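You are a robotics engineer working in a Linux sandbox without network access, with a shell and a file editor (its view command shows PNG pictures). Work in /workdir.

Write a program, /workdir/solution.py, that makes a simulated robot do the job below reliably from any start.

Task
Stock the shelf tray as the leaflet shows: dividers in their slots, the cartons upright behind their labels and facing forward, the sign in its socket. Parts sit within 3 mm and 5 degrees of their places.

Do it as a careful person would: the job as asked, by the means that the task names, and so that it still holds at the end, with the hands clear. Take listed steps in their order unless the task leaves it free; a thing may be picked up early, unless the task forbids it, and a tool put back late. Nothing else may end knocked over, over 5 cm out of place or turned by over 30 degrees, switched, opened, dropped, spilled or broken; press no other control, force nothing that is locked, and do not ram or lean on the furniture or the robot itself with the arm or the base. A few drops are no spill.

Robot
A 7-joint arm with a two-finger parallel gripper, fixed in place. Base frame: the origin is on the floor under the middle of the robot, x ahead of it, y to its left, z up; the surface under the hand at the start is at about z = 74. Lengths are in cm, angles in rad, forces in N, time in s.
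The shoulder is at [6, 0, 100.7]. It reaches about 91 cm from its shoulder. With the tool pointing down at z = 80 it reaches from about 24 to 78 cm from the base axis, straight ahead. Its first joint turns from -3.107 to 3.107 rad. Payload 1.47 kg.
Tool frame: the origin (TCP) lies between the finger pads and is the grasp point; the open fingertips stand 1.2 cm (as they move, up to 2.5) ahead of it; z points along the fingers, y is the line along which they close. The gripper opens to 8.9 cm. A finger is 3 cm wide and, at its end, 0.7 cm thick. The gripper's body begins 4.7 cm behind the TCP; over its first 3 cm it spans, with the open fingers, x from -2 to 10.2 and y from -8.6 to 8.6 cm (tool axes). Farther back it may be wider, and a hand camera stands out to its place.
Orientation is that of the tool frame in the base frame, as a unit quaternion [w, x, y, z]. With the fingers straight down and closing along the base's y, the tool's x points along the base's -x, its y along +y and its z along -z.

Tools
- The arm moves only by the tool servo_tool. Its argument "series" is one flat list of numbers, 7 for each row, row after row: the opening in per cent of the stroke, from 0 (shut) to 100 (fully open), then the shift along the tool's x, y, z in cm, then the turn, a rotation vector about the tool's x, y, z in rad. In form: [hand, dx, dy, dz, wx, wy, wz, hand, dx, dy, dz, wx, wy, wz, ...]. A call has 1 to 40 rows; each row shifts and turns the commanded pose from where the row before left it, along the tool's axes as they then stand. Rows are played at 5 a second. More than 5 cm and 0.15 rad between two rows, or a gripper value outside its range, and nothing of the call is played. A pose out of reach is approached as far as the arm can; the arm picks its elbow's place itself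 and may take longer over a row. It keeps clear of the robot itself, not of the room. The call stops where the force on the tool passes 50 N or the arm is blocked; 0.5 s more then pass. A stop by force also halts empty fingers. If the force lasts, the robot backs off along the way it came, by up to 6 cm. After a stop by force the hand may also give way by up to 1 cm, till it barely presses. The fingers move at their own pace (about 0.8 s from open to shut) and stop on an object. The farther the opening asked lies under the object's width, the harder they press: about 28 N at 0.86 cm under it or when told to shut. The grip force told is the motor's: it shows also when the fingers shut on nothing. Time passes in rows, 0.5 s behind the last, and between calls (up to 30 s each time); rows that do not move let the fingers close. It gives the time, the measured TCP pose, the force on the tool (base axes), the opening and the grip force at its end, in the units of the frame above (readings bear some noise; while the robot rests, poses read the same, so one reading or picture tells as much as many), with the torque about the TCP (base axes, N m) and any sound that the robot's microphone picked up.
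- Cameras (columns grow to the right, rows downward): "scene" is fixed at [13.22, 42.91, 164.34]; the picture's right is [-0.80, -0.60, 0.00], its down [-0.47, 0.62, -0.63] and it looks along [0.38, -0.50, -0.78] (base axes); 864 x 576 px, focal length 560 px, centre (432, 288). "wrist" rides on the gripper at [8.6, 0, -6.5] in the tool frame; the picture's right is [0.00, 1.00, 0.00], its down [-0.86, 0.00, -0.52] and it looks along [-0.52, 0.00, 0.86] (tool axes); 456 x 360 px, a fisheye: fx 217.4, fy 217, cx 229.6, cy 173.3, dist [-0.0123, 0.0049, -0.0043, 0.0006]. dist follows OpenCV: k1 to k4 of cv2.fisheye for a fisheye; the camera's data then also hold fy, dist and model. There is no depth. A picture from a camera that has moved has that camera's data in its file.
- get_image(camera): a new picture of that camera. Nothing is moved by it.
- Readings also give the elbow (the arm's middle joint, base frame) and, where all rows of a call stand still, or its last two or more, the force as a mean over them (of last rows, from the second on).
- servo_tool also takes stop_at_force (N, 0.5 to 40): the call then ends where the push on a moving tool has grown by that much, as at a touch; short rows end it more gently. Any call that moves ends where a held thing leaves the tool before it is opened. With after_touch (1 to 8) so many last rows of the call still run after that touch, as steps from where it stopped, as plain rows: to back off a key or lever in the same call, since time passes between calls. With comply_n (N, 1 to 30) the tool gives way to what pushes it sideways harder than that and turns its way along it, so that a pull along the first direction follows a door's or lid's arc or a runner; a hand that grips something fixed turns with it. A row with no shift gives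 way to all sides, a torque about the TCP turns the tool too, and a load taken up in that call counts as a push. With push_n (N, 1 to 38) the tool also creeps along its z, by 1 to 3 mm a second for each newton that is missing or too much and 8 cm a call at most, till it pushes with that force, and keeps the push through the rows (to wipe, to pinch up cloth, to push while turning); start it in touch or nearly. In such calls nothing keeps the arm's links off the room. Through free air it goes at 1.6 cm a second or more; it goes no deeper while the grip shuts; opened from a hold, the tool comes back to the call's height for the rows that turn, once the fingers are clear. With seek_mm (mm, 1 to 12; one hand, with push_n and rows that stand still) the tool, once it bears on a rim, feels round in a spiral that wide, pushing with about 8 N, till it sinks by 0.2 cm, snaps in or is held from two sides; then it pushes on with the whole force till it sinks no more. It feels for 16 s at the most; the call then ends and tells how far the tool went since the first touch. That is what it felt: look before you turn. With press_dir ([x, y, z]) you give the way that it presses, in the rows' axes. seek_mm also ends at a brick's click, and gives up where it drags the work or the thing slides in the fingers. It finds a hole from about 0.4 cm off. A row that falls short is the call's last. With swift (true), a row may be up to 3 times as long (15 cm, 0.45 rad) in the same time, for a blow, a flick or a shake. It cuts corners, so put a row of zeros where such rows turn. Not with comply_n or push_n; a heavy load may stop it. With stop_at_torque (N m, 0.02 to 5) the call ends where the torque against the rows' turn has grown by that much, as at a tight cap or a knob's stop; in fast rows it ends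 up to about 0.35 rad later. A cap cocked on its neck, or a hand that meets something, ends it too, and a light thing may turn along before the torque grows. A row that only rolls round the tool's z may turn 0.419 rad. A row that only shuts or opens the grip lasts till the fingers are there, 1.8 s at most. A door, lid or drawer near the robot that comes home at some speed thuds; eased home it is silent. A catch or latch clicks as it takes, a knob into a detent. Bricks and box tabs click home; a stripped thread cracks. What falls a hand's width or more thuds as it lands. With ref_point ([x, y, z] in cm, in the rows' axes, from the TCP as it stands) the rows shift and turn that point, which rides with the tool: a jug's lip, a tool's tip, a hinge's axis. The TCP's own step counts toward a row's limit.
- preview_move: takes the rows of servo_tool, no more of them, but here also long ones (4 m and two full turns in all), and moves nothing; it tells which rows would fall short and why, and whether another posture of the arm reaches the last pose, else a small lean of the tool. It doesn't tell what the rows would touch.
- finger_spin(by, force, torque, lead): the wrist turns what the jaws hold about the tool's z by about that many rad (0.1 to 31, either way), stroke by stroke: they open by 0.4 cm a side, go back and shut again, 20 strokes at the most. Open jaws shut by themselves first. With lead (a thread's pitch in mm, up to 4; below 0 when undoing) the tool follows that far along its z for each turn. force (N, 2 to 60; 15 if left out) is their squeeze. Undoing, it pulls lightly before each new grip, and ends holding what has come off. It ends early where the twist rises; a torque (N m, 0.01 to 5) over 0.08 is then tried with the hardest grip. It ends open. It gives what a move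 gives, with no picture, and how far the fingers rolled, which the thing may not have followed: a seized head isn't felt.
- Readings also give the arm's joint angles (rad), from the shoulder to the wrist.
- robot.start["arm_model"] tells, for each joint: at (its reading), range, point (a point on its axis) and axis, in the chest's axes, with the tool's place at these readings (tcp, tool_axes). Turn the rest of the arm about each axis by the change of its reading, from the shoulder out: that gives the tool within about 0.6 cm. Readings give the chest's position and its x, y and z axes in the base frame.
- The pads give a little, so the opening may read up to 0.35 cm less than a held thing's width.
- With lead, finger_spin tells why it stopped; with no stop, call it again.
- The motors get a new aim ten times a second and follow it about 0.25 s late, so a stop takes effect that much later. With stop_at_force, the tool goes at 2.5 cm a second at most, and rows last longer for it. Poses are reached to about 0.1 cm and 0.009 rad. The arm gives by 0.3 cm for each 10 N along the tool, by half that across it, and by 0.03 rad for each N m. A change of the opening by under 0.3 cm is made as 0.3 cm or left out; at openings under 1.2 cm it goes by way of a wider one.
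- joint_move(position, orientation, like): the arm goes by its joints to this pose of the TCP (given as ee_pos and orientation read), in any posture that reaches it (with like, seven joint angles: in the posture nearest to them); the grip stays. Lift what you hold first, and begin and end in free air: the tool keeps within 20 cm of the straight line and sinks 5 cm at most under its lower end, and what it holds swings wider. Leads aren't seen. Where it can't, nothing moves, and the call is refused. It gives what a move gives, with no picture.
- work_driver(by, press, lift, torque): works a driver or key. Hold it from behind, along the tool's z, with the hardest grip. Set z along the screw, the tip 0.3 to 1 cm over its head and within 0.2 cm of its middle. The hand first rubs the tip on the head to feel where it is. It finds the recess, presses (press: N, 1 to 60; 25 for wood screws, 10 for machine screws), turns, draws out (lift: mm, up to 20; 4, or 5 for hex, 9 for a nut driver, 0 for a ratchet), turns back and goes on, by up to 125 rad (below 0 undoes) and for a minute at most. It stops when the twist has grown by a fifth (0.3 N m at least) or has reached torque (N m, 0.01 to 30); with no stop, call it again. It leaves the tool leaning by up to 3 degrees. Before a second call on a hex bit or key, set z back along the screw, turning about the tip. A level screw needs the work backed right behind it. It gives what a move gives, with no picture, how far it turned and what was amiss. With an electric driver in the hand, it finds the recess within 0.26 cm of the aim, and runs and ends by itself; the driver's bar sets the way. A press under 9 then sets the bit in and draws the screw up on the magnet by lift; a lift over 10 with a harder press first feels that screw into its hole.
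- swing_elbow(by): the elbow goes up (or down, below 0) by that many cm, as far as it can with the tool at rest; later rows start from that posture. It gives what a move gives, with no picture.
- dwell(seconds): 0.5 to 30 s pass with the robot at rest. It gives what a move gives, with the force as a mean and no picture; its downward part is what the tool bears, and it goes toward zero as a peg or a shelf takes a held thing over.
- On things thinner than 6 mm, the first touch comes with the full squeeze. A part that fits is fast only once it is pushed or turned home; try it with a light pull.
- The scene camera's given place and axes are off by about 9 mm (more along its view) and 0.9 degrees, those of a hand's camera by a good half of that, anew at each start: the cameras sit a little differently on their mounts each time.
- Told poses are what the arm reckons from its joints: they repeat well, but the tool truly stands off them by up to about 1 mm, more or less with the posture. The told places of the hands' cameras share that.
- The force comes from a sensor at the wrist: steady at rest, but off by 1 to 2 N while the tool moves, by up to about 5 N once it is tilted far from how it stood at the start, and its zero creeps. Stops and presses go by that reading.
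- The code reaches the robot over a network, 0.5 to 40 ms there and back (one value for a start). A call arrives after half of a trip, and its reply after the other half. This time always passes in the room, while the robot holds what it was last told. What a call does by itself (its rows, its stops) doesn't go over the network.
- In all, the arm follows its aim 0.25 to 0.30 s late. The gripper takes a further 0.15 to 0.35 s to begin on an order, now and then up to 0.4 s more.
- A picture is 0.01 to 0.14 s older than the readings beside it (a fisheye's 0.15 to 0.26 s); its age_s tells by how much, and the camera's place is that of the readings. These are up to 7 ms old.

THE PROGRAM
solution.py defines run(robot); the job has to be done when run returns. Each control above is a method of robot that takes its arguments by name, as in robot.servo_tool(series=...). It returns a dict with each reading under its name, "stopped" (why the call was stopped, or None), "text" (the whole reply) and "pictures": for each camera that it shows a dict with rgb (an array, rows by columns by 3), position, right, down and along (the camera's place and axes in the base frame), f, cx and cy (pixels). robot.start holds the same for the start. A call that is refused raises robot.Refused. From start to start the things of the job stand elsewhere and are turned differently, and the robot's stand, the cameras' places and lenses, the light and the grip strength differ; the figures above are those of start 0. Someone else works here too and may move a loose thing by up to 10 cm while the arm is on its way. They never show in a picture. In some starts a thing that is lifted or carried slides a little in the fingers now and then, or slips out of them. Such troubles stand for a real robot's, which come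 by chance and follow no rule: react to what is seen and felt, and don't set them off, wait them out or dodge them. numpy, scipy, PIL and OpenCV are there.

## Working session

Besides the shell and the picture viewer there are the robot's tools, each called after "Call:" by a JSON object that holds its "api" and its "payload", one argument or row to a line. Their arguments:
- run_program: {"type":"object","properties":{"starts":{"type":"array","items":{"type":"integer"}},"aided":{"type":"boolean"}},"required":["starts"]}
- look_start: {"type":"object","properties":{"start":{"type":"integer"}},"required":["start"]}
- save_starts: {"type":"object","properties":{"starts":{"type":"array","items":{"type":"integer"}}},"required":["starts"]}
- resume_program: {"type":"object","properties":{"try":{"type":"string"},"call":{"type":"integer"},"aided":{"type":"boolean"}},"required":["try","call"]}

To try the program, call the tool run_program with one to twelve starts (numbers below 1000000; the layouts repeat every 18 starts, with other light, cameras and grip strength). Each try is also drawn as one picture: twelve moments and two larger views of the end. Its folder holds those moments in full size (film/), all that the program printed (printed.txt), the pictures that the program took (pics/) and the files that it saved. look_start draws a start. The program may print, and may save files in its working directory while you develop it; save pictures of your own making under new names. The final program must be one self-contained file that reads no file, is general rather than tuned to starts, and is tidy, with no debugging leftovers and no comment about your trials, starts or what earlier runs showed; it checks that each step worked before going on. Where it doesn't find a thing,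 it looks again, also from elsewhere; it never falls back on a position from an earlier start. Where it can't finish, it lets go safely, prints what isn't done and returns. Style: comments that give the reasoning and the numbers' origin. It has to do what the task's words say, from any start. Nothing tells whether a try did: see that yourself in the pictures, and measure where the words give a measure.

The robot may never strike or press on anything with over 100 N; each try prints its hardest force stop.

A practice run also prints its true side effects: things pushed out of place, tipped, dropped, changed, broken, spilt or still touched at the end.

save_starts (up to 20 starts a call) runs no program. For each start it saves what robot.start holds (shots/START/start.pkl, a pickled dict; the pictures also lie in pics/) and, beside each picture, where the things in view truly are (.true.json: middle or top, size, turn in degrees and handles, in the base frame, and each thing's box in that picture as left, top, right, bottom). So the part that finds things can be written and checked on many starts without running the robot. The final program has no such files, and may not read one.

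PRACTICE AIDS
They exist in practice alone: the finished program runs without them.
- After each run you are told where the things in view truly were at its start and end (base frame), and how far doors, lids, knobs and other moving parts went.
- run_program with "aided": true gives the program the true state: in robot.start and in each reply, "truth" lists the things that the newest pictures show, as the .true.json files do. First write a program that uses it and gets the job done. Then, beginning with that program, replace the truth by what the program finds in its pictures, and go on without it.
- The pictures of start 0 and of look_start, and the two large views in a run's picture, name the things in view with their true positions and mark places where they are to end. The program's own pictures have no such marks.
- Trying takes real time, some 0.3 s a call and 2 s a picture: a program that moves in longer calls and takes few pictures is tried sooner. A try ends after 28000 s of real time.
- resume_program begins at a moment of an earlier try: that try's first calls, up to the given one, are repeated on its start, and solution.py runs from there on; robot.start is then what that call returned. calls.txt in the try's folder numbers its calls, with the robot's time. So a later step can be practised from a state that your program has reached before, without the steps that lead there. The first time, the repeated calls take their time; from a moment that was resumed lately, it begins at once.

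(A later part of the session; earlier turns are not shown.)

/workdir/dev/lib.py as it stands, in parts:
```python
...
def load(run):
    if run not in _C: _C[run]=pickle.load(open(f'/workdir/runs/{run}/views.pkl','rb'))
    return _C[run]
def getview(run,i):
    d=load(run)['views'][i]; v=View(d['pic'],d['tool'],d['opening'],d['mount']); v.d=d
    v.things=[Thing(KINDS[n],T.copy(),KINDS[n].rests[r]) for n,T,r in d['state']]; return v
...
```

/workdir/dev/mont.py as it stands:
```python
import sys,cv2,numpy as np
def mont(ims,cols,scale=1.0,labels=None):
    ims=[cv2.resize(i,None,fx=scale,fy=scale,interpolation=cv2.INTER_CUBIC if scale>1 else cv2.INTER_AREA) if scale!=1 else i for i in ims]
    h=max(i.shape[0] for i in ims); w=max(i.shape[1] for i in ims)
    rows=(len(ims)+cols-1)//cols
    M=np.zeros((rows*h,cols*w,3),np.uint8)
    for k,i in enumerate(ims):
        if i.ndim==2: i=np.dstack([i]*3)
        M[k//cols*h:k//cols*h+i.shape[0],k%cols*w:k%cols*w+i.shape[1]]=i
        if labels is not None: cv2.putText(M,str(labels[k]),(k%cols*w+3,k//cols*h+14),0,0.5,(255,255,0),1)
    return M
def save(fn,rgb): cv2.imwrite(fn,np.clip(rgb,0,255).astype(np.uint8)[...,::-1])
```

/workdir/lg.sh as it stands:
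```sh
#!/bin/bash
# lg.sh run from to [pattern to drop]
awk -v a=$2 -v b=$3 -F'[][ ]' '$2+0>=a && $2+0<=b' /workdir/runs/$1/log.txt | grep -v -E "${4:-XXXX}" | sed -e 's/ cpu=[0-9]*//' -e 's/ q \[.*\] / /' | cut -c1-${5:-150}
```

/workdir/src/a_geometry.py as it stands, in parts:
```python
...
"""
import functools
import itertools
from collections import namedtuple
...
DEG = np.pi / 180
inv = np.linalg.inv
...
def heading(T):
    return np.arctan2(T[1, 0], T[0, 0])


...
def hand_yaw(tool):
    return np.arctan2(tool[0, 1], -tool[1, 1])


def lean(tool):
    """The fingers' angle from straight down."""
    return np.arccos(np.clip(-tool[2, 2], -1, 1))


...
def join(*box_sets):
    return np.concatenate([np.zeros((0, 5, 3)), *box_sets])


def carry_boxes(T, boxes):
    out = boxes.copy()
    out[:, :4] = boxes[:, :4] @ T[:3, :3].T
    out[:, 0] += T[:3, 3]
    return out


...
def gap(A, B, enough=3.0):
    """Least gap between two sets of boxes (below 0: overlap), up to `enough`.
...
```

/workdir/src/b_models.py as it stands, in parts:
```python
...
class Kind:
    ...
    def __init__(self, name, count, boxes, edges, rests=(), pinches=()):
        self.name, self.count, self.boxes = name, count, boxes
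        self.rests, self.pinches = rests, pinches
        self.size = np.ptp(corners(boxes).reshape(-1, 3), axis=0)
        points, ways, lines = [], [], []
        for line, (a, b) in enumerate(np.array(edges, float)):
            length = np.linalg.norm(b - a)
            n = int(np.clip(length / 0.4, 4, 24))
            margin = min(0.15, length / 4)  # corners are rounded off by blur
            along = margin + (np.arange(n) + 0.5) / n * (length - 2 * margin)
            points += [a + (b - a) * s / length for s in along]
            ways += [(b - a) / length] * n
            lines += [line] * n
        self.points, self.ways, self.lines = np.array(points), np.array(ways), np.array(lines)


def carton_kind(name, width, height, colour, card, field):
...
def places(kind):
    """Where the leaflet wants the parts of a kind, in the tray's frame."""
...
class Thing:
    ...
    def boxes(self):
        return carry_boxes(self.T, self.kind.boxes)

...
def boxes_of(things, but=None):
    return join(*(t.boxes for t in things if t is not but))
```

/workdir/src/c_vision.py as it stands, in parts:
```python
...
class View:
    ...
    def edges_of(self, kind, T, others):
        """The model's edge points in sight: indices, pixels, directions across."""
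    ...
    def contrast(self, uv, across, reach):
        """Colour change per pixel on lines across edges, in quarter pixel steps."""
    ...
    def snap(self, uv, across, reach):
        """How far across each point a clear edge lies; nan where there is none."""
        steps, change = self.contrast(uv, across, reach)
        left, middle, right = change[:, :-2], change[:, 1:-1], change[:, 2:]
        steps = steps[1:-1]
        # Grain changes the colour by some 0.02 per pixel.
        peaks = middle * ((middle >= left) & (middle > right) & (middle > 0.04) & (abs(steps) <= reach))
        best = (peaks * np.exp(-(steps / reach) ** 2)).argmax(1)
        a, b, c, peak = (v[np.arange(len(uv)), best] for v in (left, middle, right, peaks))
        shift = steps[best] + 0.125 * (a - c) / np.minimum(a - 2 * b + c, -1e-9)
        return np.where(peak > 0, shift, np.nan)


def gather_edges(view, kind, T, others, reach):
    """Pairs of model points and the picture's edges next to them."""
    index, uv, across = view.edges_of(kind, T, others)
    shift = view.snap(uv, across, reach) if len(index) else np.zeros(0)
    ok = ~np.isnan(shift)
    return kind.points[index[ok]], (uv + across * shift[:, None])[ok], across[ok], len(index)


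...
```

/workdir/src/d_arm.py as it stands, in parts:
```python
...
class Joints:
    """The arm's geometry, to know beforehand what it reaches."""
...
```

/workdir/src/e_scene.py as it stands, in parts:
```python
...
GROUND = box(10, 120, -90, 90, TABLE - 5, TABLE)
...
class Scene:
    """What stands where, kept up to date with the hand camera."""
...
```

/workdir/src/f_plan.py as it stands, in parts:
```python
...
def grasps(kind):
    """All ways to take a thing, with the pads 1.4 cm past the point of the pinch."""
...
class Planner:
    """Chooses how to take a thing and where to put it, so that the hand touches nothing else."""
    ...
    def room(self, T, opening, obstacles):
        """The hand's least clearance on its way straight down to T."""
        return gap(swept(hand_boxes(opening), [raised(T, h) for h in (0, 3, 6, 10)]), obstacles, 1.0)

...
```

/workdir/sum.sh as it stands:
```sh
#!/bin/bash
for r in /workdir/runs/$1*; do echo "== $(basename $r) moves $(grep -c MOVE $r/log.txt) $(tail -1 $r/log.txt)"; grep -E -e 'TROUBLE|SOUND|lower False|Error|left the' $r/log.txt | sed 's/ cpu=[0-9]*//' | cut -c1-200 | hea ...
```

View /workdir/runs/010_start4/film.png

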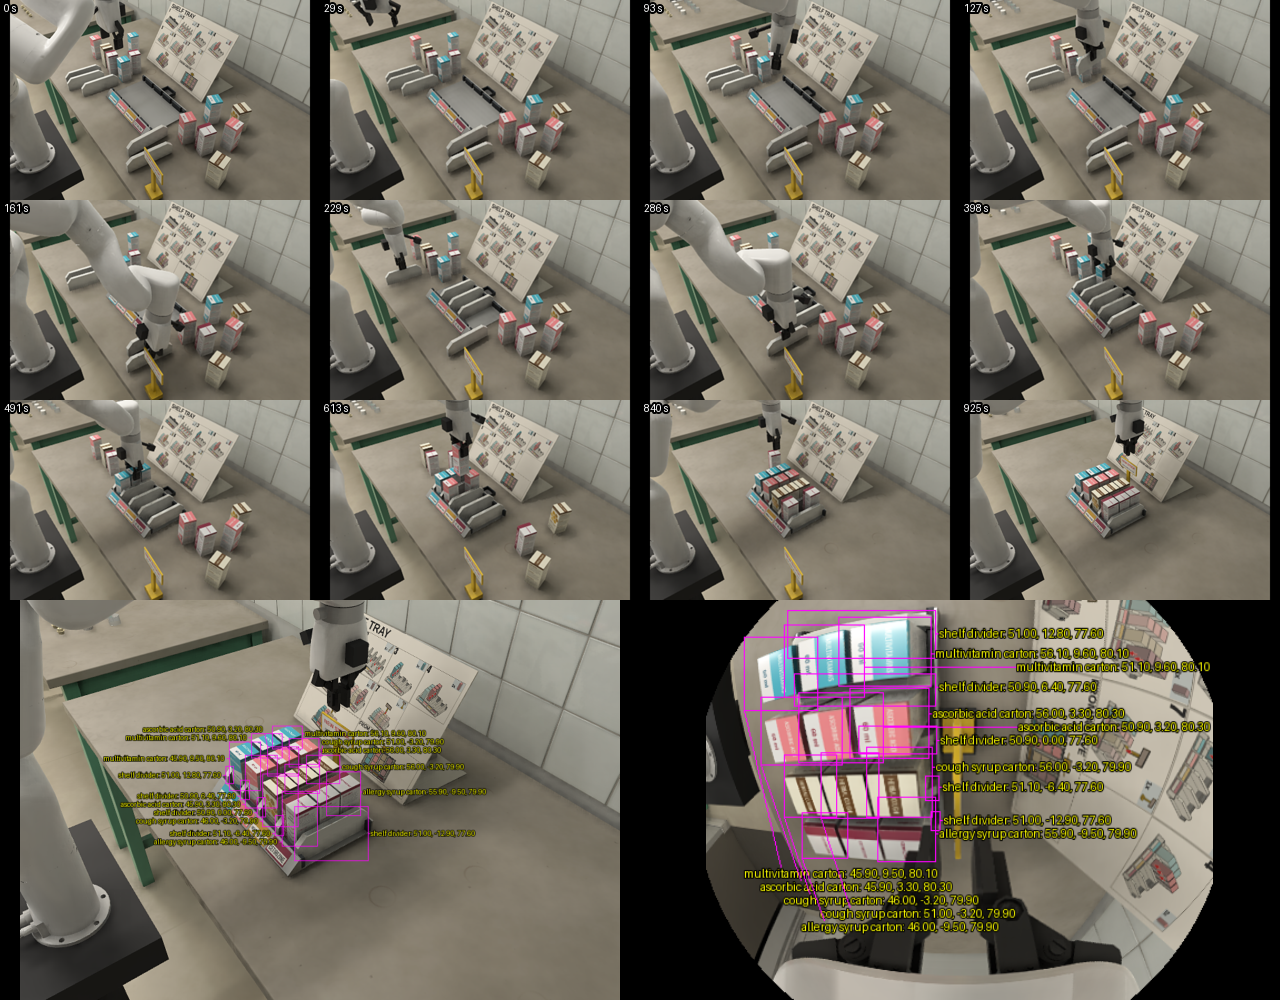

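```bash
cd /workdir && ./sum.sh 009 6; ./sum.sh 010 6; ./lg.sh 010_start4 30 110
```

```text
== 009_start1 moves 19 [488 t=866 cpu=45] END
== 009_start2 moves 5 [246 t=384 cpu=52] END
[103 t=182]   lower False [0.06 0.01 2.37]
[175 t=297] TROUBLE the divider has slid too far in the fingers
[212 t=341] TROUBLE a divider was not found
[246 t=384] TROUBLE a divider was not found
== 009_start3 moves 16 [492 t=834 cpu=42] END
[242 t=434]   lower False [0.05 0.09 0.48]
[257 t=448] TROUBLE the multivitamin carton does not stand where it was put
[395 t=682] TROUBLE the cough syrup carton is not where it was
[492 t=834] TROUBLE the cough syrup carton is not where it was
== 009_start5 moves 12 [409 t=679 cpu=39] END
[79 t=146]   lower False [-0.06  0.05  2.48]
[324 t=557] TROUBLE the ascorbic acid carton does not stand where it was put
[371 t=623] TROUBLE the ascorbic acid carton is not where it was
[409 t=679] TROUBLE a ascorbic acid carton was not found
== 010_start10 moves 18 [556 t=1010 cpu=111] END
[463 t=859] TROUBLE no way was found to place a allergy syrup carton
[495 t=911] TROUBLE no way was found to place a allergy syrup carton
[526 t=961] TROUBLE no way was found to place a allergy syrup carton
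[556 t=1010] TROUBLE no way was found to place a allergy syrup carton
== 010_start4 moves 19 [535 t=925 cpu=49] END
[138 t=255]   lower False [-0.05  0.08  2.37]
[149 t=265]   lower False [0.1  0.09 2.33]
[198 t=337] TROUBLE the tray is not where it was
== 010_start6 moves 18 [473 t=844 cpu=40] END
== 010_start7 moves 4 [267 t=434 cpu=61] END
[92 t=175]   lower False [ 0.07 -0.07  0.26]
[102 t=183]   lower False [-0.01 -0.02  2.56]
[112 t=194]   lower False [ 0.27 -0.01  1.5 ]
[123 t=204]   lower False [ 0.12 -0.02  0.68]
[124 t=205] TROUBLE the divider does not go down to its place
[173 t=284]   lower False [ 0.06 -0.07  4.13]
== 010_start8 moves 18 [450 t=813 cpu=42] END
== 010_start9 moves 22 [591 t=1051 cpu=56] END
[150 t=279]   lower False [ 0.02 -0.1   2.28]
[160 t=288]   lower False [-0.06 -0.04  2.23]
[277 t=506]    servo 40  [64.94, -16.59, 99.38] f [-0.3, 0.6, 0.5] g 3.52 0.1 q [-0.35  0.5  -0.01  1.3   0.22  1.36  1.45] stopped in row 32: the held thing left the tool; the commanded pose is now t
[277 t=506] TROUBLE the arm stopped: stopped in row 32: the held thing left the tool; the commanded pose is now the measured one
[30 t=42]    swing [34.06, -31.18, 102.93] [-0.16 -0.38 -0.58  2.21 -0.25  1.12  0.2 ] None
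[32 t=44]   view 9
[32 t=44]   score divid 0 0.89 0.85 (35.88,-23.74,74.00 y-6.9 l0.0) 
[32 t=44]   score divid 0 0.85 0.86 (36.78,26.92,74.00 y-6.3 l0.0) 
[32 t=44]   score divid 0 0.81 0.84 (40.25,20.11,74.00 y-4.4 l0.0) 
[32 t=44]   score divid 0 0.89 0.80 (37.74,31.58,74.00 y-5.0 l0.0) 
[32 t=44]   score divid 0 0.83 0.82 (39.30,-17.58,74.00 y-0.4 l0.0) 
[32 t=44]   score multi 0 0.85 0.93 (68.62,37.83,74.00 y-9.2 l0.0) 
[32 t=44]   score multi 0 0.90 0.94 (65.86,-22.06,74.00 y-22.2 l0.0) 
[32 t=44]   score multi 0 0.88 0.93 (52.82,20.62,74.00 y-5.7 l0.0) 
[32 t=44]   score ascor 0 0.92 0.93 (51.60,-23.51,74.00 y-18.2 l0.0) 
[32 t=44]   score ascor 0 0.91 0.95 (61.84,-34.66,74.00 y98.3 l0.0) 
[32 t=44]   score ascor 0 0.70 0.94 (51.59,45.48,74.00 y-2.6 l0.0) 
[32 t=44]   score cough 0 0.76 0.86 (70.49,-30.80,74.00 y163.0 l0.0) 
[32 t=44]   score cough 0 0.93 0.85 (48.07,-41.46,74.00 y104.5 l0.0) 
[32 t=44]   score cough 0 0.85 0.85 (52.40,35.85,74.00 y83.2 l0.0) 
[32 t=44]   score aller 0 0.74 0.93 (51.24,28.49,74.00 y-9.3 l0.0) 
[32 t=44]   score aller 0 0.84 0.91 (53.41,-30.72,74.00 y-13.8 l0.0) 
[32 t=44]   score aller 0 0.78 0.82 (59.96,23.15,74.00 y-11.8 l0.0) 
[32 t=44]   score aller 0 0.54 0.57 (61.92,-34.75,74.00 y8.4 l0.0) 
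[32 t=44]   score aller 0 0.57 0.54 (51.63,-23.64,74.00 y-108.2 l0.0) 
[32 t=44]   score sign 0 0.85 0.79 (30.06,-33.84,74.00 y-7.8 l0.0) 
[33 t=73]    servo 25  [48.86, -1.69, 96.03] f [0.1, 0.1, 0.2] g 8.87 0.1  
[35 t=74]   view 10
[36 t=78]    servo 15  [51.84, -2.46, 95.97] f [0.0, 0.3, -0.1] g 8.87 0.0  
[38 t=79]   view 11
[39 t=82]    servo 15  [53.63, 0.09, 96.04] f [0.0, 0.2, 0.1] g 8.87 0.0  
[41 t=84]   view 12
[42 t=87]    servo 15  [51.87, 2.54, 95.99] f [0.0, 0.2, -0.1] g 8.87 0.1  
[44 t=88]   view 13
[45 t=92]    servo 15  [48.88, 1.76, 96.04] f [0.1, 0.2, 0.2] g 8.87 0.1  
[47 t=93]   view 14
[48 t=99]    servo 17  [53.1, 41.43, 95.21] f [0.1, 0.2, 0.2] g 8.87 0.1  
[50 t=100]   view 15
[50 t=100] SURVEY tray (50.91,0.06,74.00 y-0.0 l0.0) mount [ 0.24 -0.    0.2 ] [-0.26  0.24  0.07] missing [] 
[50 t=100] MOVE divider (40.25,20.13,74.00 y-4.4 l0.0) -> (0.00,6.40,0.60 y180.0 l0.0) cost 0.00 open 3.4 grasp (-0.00,-0.00,5.39 y180.0 l0.0)
[51 t=103]    servo 1  [53.1, 41.43, 95.19] f [0.0, 0.2, -0.2] g 3.4 0.0  
[52 t=109]    servo 27  [40.3, 20.15, 85.45] f [0.0, 0.2, 0.1] g 3.4 0.1  
[53 t=110]    servo 1  [40.29, 20.14, 85.45] f [0.2, 0.3, 0.0] g 3.4 0.0  
[55 t=111]   view 16
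[55 t=111]   score divid 0 0.92 0.75 (40.31,20.13,74.00 y-4.1 l0.0) err[ 0.01  0.13  0.   -0.12]
[56 t=112]    servo 3  [40.4, 20.1, 83.49] f [0.1, 0.3, 0.2] g 3.4 0.0  
[57 t=117]    servo 21 F [40.36, 20.19, 79.47] f [0.1, 0.1, 0.1] g 3.4 0.1  
[58 t=118]    servo 1  [40.35, 20.19, 79.44] f [0.1, 0.1, 0.2] g 1.21 24.4  
[59 t=127]    servo 40  [49.86, 7.85, 95.04] f [0.1, 0.0, -0.3] g 1.21 24.5  
[60 t=130]    servo 14  [50.95, 6.48, 86.09] f [0.0, 0.0, -0.3] g 1.21 25.0  
[62 t=131]   view 17
[62 t=131]   inhand 0.84 [ 0.17 -0.13 -0.08] [-0.01 -0.83  0.11] err[0.22 0.13 0.01 0.12]
[63 t=132]    servo 1  [50.8, 6.33, 86.09] f [0.2, 0.2, -0.3] g 1.21 24.7  
[64 t=133]    servo 1  [50.71, 6.41, 86.19] f [0.1, 0.2, -0.2] g 1.21 24.7  
[65 t=137]    servo 16 F [50.68, 6.35, 83.05] f [-0.1, -0.2, -0.5] g 1.21 25.1  
[67 t=138]   view 18
[67 t=138]   inhand 0.86 [0.04 0.03 0.02] [-0.01 -0.59 -0.01] err[0.18 0.07 0.04 0.13]
[68 t=139]    servo 1  [50.74, 6.36, 83.12] f [0.0, 0.1, -0.5] g 1.21 24.8  
[69 t=143]    servo 18 F [50.85, 6.39, 80.12] f [0.9, -0.1, 0.3] g 1.21 24.4 stopped in row 18: the force on the tool changed by as much as was asked;
[69 t=143]   lower True [-0.14 -0.03  0.14]
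[70 t=144]    servo 1  [50.75, 6.46, 80.11] f [-0.2, -0.1, 0.3] g 1.72 0.0  
[71 t=146]    servo 6  [50.75, 6.37, 87.18] f [-0.1, 0.2, 0.0] g 1.72 0.2  
[73 t=147]   view 19
[73 t=147]   score divid 0 0.82 0.67 (51.03,6.46,74.60 y179.7 l0.0) err[ 0.13  0.06  0.   -0.26]
[73 t=147]   placed (1, array([-0.12, -0.  ]))
[73 t=147] MOVE divider (35.87,-23.69,74.00 y-6.8 l0.0) -> (0.00,0.00,0.60 y0.0 l0.0) cost 0.18 open 3.4 grasp (0.23,0.00,5.37 y-0.0 l12.0)
[74 t=151]    servo 16  [35.99, -23.76, 85.13] f [-0.2, 0.0, 0.1] g 1.68 0.0  
[75 t=152]    servo 1  [35.99, -23.76, 85.13] f [-0.1, 0.0, 0.0] g 3.4 0.0  
[77 t=154]   view 20
[77 t=154]   score divid 0 0.92 0.79 (35.82,-23.68,74.00 y-7.0 l0.0) err[-0.08  0.12  0.    0.02]
[78 t=155]    servo 3  [35.99, -23.72, 83.15] f [-0.1, 0.1, -0.1] g 3.4 0.0  
[79 t=160]    servo 21 F [35.99, -23.73, 79.09] f [-0.1, 0.1, 0.1] g 3.4 0.1  
[80 t=161]    servo 1  [36.0, -23.74, 79.11] f [-0.1, 0.0, 0.2] g 1.21 25.3  
[81 t=165]    servo 20  [50.99, 0.1, 85.64] f [-0.1, 0.3, -0.4] g 1.21 24.6  
[83 t=166]   view 21
[83 t=166]   inhand 0.96 [ 0.03 -0.12 -0.05] [-0.29  0.13  0.17] err[-0.06  0.1  -0.01 -0.16]
[84 t=167]    servo 1  [50.99, -0.09, 85.62] f [-0.2, 0.0, -0.4] g 1.21 24.9  
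[85 t=171]    servo 15 F [50.98, -0.05, 82.63] f [0.0, 0.3, -0.5] g 1.21 24.8  
[87 t=172]   view 22
[87 t=172]   inhand 0.96 [-0.01 -0.01  0.  ] [ 0.05  0.04 -0.02] err[-0.03  0.08  0.01 -0.14]
[88 t=173]    servo 1  [50.98, -0.03, 82.55] f [0.1, 0.1, -0.4] g 1.21 25.1  
[89 t=174]    servo 1  [50.98, -0.03, 82.57] f [0.0, 0.1, -0.5] g 1.21 24.8  
[90 t=174]    servo 1  [51.06, -0.1, 82.54] f [0.0, 0.1, -0.4] g 1.21 24.9  
[91 t=175]    servo 1  [51.06, -0.1, 82.58] f [0.0, 0.1, -0.4] g 1.21 24.6  
[92 t=176]    servo 1  [51.04, -0.07, 82.54] f [0.2, 0.1, -0.3] g 1.21 24.9  
[93 t=180]    servo 18 F [51.17, -0.06, 79.7] f [-0.2, 0.2, 0.5] g 1.21 24.5 stopped in row 17: the force on the tool changed by as much as was asked;
[93 t=180]   lower True [0.1  0.01 0.03]
[94 t=182]    servo 1  [51.04, -0.09, 79.7] f [-0.2, 0.1, 0.1] g 1.68 0.0  
[95 t=183]    servo 6  [51.07, -0.08, 86.71] f [-0.2, 0.1, -0.1] g 1.72 0.0  
[97 t=184]   view 23
[97 t=184]   score divid 0 0.88 0.68 (50.87,0.05,74.60 y-0.2 l0.0) err[-0.03  0.05  0.   -0.24]
[97 t=184]   placed (2, array([-0.04, -0.01]))
[97 t=184] MOVE divider (36.77,26.96,74.00 y-6.2 l0.0) -> (0.00,-6.40,0.60 y0.0 l0.0) cost 0.45 open 3.4 grasp (0.00,0.00,5.39 y0.0 l0.0)
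[98 t=188]    servo 14  [36.56, 26.91, 85.34] f [0.3, 0.0, 0.3] g 1.68 0.1  
[99 t=190]    servo 1  [36.58, 26.95, 85.29] f [0.0, 0.1, 0.0] g 3.4 0.0  
[101 t=190]   view 24
[101 t=190]   score divid 0 0.93 0.78 (36.78,26.95,74.00 y-6.5 l0.0) err[-0.02  0.15  0.   -0.49]
[102 t=192]    servo 3  [36.59, 26.92, 83.29] f [0.1, 0.0, 0.2] g 3.4 0.1  
[103 t=193]    servo 1  [36.7, 26.95, 83.27] f [0.0, 0.1, 0.1] g 3.4 0.1  
[104 t=197]    servo 21 F [36.66, 26.95, 79.28] f [-0.1, 0.2, 0.1] g 3.4 0.0  
[105 t=199]    servo 1  [36.66, 26.94, 79.28] f [0.0, 0.1, 0.1] g 1.21 24.9  
[106 t=205]    servo 29  [50.77, -6.34, 85.96] f [-0.1, 0.2, -0.3] g 1.21 25.2  
[108 t=206]   view 25
[108 t=206]   inhand 0.95 [ 0.02 -0.1   0.02] [-0.01 -0.03  0.02] err[-0.12  0.06 -0.03 -0.14]
[109 t=207]    servo 1  [50.85, -6.41, 86.06] f [-0.2, 0.1, -0.4] g 1.21 24.8  
[110 t=211]    servo 15 F [50.78, -6.42, 83.02] f [0.0, 0.2, -0.4] g 1.21 25.0  
```

```bash
cd /workdir && for r in 009_start2 009_start5 010_start4 010_start9 010_start7; do echo == $r; grep -B1 'lower False' runs/$r/log.txt | sed -e 's/ cpu=[0-9]*//' -e 's/ q \[.*\] / /' | grep -v '^--' | cut -c1-110; done; ./lg.sh 010_start9 268 279; ./lg.sh 010_start9 366 378
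```

```text
== 009_start2
[103 t=182]    servo 18 F [55.87, 5.09, 82.38] f [0.7, -0.7, 0.3] g 1.21 24.9 stopped in row 7: the force on t
[103 t=182]   lower False [0.06 0.01 2.37]
== 009_start5
[79 t=146]    servo 19 F [50.99, 1.37, 82.44] f [-0.4, 0.1, -0.8] g 1.19 17.3 stopped in row 7: the force on t
[79 t=146]   lower False [-0.06  0.05  2.48]
== 010_start4
[138 t=255]    servo 18 F [50.84, -12.85, 82.39] f [-1.1, 1.6, 1.4] g 1.21 24.9 stopped in row 7: the force on
[138 t=255]   lower False [-0.05  0.08  2.37]
[149 t=265]    servo 18 F [50.93, -12.82, 82.38] f [-0.1, 0.1, -0.4] g 1.21 24.2 stopped in row 7: the force o
[149 t=265]   lower False [0.1  0.09 2.33]
== 010_start9
[150 t=279]    servo 18 F [55.34, -7.82, 82.23] f [-1.4, 0.0, -0.6] g 1.2 24.8 stopped in row 8: the force on 
[150 t=279]   lower False [ 0.02 -0.1   2.28]
[160 t=288]    servo 18 F [55.25, -7.8, 82.23] f [-1.3, 0.0, -0.6] g 1.2 24.6 stopped in row 8: the force on t
[160 t=288]   lower False [-0.06 -0.04  2.23]
== 010_start7
[92 t=175]    servo 19 F [50.97, 16.37, 80.1] f [1.0, -0.8, 0.7] g 1.2 23.6 stopped in row 18: the force on th
[92 t=175]   lower False [ 0.07 -0.07  0.26]
[102 t=183]    servo 19 F [50.9, 16.4, 82.31] f [0.0, -0.3, 0.4] g 1.2 24.2 stopped in row 5: the force on the
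[102 t=183]   lower False [-0.01 -0.02  2.56]
[112 t=194]    servo 18 F [51.12, 16.4, 81.15] f [-0.4, -0.6, 0.5] g 1.2 24.5 stopped in row 13: the force on 
[112 t=194]   lower False [ 0.27 -0.01  1.5 ]
[123 t=204]    servo 18 F [50.99, 16.38, 81.11] f [0.6, 0.2, 0.2] g 1.2 24.9 stopped in row 18: the force on t
[123 t=204]   lower False [ 0.12 -0.02  0.68]
[173 t=284]    servo 15 F [51.04, 16.34, 84.01] f [0.3, -1.7, -0.6] g 1.2 21.4 stopped in row 12: the force on
[173 t=284]   lower False [ 0.06 -0.07  4.13]
[178 t=290]    servo 13 F [50.97, 16.32, 83.7] f [-0.9, -2.6, 0.8] g 1.2 21.4 stopped in row 12: the force on 
[178 t=290]   lower False [-0.03 -0.1   3.85]
[246 t=408]    servo 18 F [51.14, 17.18, 86.32] f [0.2, 1.3, 0.6] g 1.2 24.2 stopped in row 3: the force on th
[246 t=408]   lower False [0.11 0.12 6.49]
[251 t=414]    servo 25 F [50.94, 17.15, 86.5] f [0.2, 1.5, 0.5] g 1.2 24.0 stopped in row 10: the force on th
[251 t=414]   lower False [-0.04  0.07  6.69]
[257 t=421]    servo 26 F [51.1, 17.32, 86.3] f [0.7, 2.0, 0.5] g 1.2 24.1 stopped in row 14: the force on the
[257 t=421]   lower False [0.1  0.23 6.46]
[264 t=430]    servo 26 F [51.23, 17.5, 84.93] f [0.0, 1.4, 2.0] g 1.2 24.5 stopped in row 22: the force on th
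[264 t=430]   lower False [0.33 0.47 5.21]
[268 t=487]    servo 22  [70.68, -26.73, 90.73] f [-0.6, 0.3, -0.6] g 4.92 0.0  
[269 t=488]    swing [70.69, -26.71, 90.78] [-0.22  0.73 -0.29  1.25  0.3   1.    2.69] None
[270 t=490]    servo 1  [70.69, -26.79, 90.79] f [-0.5, 0.3, -0.8] g 6.6 0.1  
[272 t=491]   view 55
[272 t=491]   score ascor 0 0.82 0.90 (70.78,-26.82,74.00 y83.8 l0.0) err[-0.02 -0.12  0.   -0.17]
[273 t=492]    servo 3  [70.74, -26.68, 88.72] f [-0.5, 0.2, -0.6] g 6.6 0.1  
[274 t=493]    servo 1  [70.69, -26.77, 88.75] f [-0.4, 0.2, -0.6] g 6.6 0.1  
[275 t=498]    servo 21 F [70.68, -26.79, 84.67] f [-0.5, 0.6, -0.4] g 6.6 0.1  
[276 t=499]    servo 1  [70.68, -26.78, 84.67] f [-0.3, 0.7, -0.4] g 4.37 22.7  
[277 t=506]    servo 40  [64.94, -16.59, 99.38] f [-0.3, 0.6, 0.5] g 3.52 0.1 stopped in row 32: the held thing left the tool; the commanded pose is n
[277 t=506] TROUBLE the arm stopped: stopped in row 32: the held thing left the tool; the commanded pose is now the measured one
[278 t=507]    servo 1  [64.96, -16.63, 99.37] f [-0.3, 0.5, 0.2] g 4.92 0.1  
[279 t=509]    servo 6  [64.94, -16.61, 106.41] f [-0.3, 0.6, 0.1] g 4.92 0.0  
[366 t=654]   view 75
[366 t=654]   inhand 0.90 [-0.13  0.19  0.08] [ 0.23  0.51 -0.03] err[-0.22 -0.22 -0.1   0.14]
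[367 t=655]    servo 1  [55.96, 8.17, 99.14] f [0.2, 0.0, -2.1] g 4.37 27.5  
[368 t=656]    servo 1  [56.07, 8.23, 99.24] f [0.0, 0.1, -2.2] g 4.37 28.2  
[369 t=664]    servo 40 F [56.04, 8.17, 85.94] f [-0.1, 0.1, -2.3] g 4.37 27.5  
[371 t=665]   view 76
[371 t=665]   inhand 0.74 [ 0.01 -0.01  0.35] [-0.   -1.01 -0.01] err[-0.29 -0.21 -0.16  0.15]
[372 t=666]    servo 1  [56.02, 8.18, 86.16] f [0.0, 0.0, -2.1] g 4.37 27.7  
[373 t=667]    servo 1  [56.04, 8.17, 86.16] f [0.0, 0.2, -2.2] g 4.37 28.0  
[374 t=668]    servo 1  [56.03, 8.17, 86.16] f [-0.1, 0.2, -2.2] g 4.37 27.6  
[375 t=669]    servo 1  [56.03, 8.34, 86.21] f [0.1, 0.1, -2.2] g 4.37 27.3  
[376 t=669]    servo 1  [56.0, 8.31, 86.13] f [-0.3, 0.1, -2.1] g 4.37 27.6  
[377 t=671]    servo 4 F [56.08, 8.17, 85.51] f [-0.2, -0.2, 0.5] g 4.37 27.9  
[377 t=671]   lower True [ 0.03 -0.06 -0.12]
[378 t=672]    servo 1  [55.99, 8.25, 85.41] f [0.0, -0.1, -0.8] g 4.92 0.0  
```

```bash
cd /workdir && cp -r src /tmp/src_010 && python - <<'E'
import re
def sub(f,a,b):
    s=open(f).read(); assert s.count(a)==1,(f,a,s.count(a)); open(f,'w').write(s.replace(a,b))
sub('src/a_geometry.py','import functools\n','import copy\nimport functools\n')
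sub('src/b_models.py','''        self.points, self.ways, self.lines = np.array(points), np.array(ways), np.array(lines)
''','''        self.points, self.ways, self.lines = np.array(points), np.array(ways), np.array(lines)
        self.bias = np.zeros(len(points))  # how many pixels off each edge point is known to show
''')
sub('src/c_vision.py','''    shift = view.snap(uv, across, reach) if len(index) else np.zeros(0)
    ok = ~np.isnan(shift)
    return kind.points[index[ok]], (uv + across * shift[:, None])[ok], across[ok], len(index)
''','''    shift = view.snap(uv + across * kind.bias[index, None], across, reach)
    ok = ~np.isnan(shift)
    return kind.points[index[ok]], (uv + across * shift[:, None])[ok], across[ok], len(index)


def as_seen(kind, T, view, others):
    """The model cut down to the edges that a picture shows, each with its offset there."""
    index, uv, across = view.edges_of(kind, T, others)
    shift = view.snap(uv, across, 2.5)
    # Points crowd on an edge that runs toward the camera; one for two pixels is kept.
    keep = np.unique(np.c_[kind.lines[index], uv // 2], axis=0, return_index=True)[1]
    keep = keep[~np.isnan(shift[keep])]
    seen = copy.copy(kind)
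    seen.points, seen.ways, seen.bias = kind.points[index[keep]], kind.ways[index[keep]], shift[keep]
    return seen
''')
sub('src/c_vision.py','''        steps, change = self.contrast(uv, across, reach)
''','''        if len(uv) == 0:
            return np.zeros(0)
        steps, change = self.contrast(uv, across, reach)
''')
E
cat > dev/t30.py <<'E'
from lib import *
import sys
# replay: why no way for the 0.59-off carton in 010_start10
d=load('010_start10'); i=len(d['views'])-1
v=getview('010_start10',i)
class A(Arm):
    def __init__(s,start): s.joints=Joints(start)
sc=Scene(A(d['start'])); sc.tray,sc.leaflet,*sc.parts=v.things
pl=Planner(sc)
for t in sc.parts:
    if 'aller' in t.kind.name or 'cough' in t.kind.name: print(t.kind.name,(inv(sc.tray.T)@t.T)[:3,3],heading(t.T)/DEG)
t=[t for t in sc.parts if 'aller' in t.kind.name and abs((inv(sc.tray.T)@t.T)[0,3])<2][0]
G=sc.tray.T@places(t.kind)[2]
print(gap(t.boxes,boxes_of(sc.parts,t)),gap(carry_boxes(G,t.kind.boxes),boxes_of(sc.parts,t)))
obs=join(sc.boxes(t),GROUND)
for g in grasps(t.kind):
    if lean(g.T)<.3: print(g.T[:3,3],round(hand_yaw(g.T)/DEG),round(lean(g.T)/DEG),[round(pl.room(t.T@g.T,g.width+2*s,obs),2) for s in (.5,.3)],round(pl.room(G@g.T,g.width+.5,obs),2))
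E
python dev/t30.py
```

```text
allergy syrup carton [ 5.06 -9.49  0.6 ] -0.03506636219187098
cough syrup carton [ 4.98 -3.11  0.6 ] -0.2777354579395118
allergy syrup carton [-4.99 -9.58  0.6 ] -0.14689156999407468
allergy syrup carton [ 0.59 -9.48  0.6 ] -0.11976877221796688
cough syrup carton [-4.86 -3.1   0.6 ] -0.3205388540168737
cough syrup carton [ 0.15 -3.13  0.6 ] -0.06844474092950195
-0.1353768256434904 0.28280538570716374
[0.19 0.   9.9 ] 0 12 [np.float64(0.0), np.float64(0.2)] 0.37
[0.   0.   9.92] 0 0 [np.float64(0.0), np.float64(0.2)] 0.37
[-0.19  0.    9.9 ] 0 12 [np.float64(0.0), np.float64(0.2)] 0.37
[-0.19 -0.    9.9 ] 180 12 [np.float64(0.0), np.float64(0.2)] 0.37
[-0.   -0.    9.92] 180 0 [np.float64(0.0), np.float64(0.2)] 0.37
[ 0.19 -0.    9.9 ] 180 12 [np.float64(0.0), np.float64(0.2)] 0.37
[-0.    0.19  9.9 ] 90 12 [np.float64(-1.47), np.float64(-1.53)] -1.06
[-0.    0.    9.92] 90 0 [np.float64(-1.33), np.float64(-1.21)] -1.06
[-0.   -0.19  9.9 ] 90 12 [np.float64(-1.47), np.float64(-1.53)] -1.06
[ 0.   -0.19  9.9 ] -90 12 [np.float64(-1.47), np.float64(-1.53)] -1.06
[ 0.   -0.    9.92] -90 0 [np.float64(-1.33), np.float64(-1.21)] -1.06
[0.   0.19 9.9 ] -90 12 [np.float64(-1.47), np.float64(-1.53)] -1.06
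[ 0.19  0.   10.6 ] 0 12 [np.float64(0.0), np.float64(0.2)] 0.37
[ 0.    0.   10.62] 0 0 [np.float64(0.0), np.float64(0.2)] 0.37
[-0.19  0.   10.6 ] 0 12 [np.float64(0.0), np.float64(0.2)] 0.37
[-0.19 -0.   10.6 ] 180 12 [np.float64(0.0), np.float64(0.2)] 0.37
[-0.   -0.   10.62] 180 0 [np.float64(0.0), np.float64(0.2)] 0.37
[ 0.19 -0.   10.6 ] 180 12 [np.float64(0.0), np.float64(0.2)] 0.37
[-0.    0.19 10.6 ] 90 12 [np.float64(-1.33), np.float64(-1.13)] -0.85
[-0.    0.   10.62] 90 0 [np.float64(-1.33), np.float64(-1.13)] -0.56
[-0.   -0.19 10.6 ] 90 12 [np.float64(-1.33), np.float64(-1.13)] -0.85
[ 0.   -0.19 10.6 ] -90 12 [np.float64(-1.33), np.float64(-1.13)] -0.85
[ 0.   -0.   10.62] -90 0 [np.float64(-1.33), np.float64(-1.13)] -0.56
[ 0.    0.19 10.6 ] -90 12 [np.float64(-1.33), np.float64(-1.13)] -0.85
```

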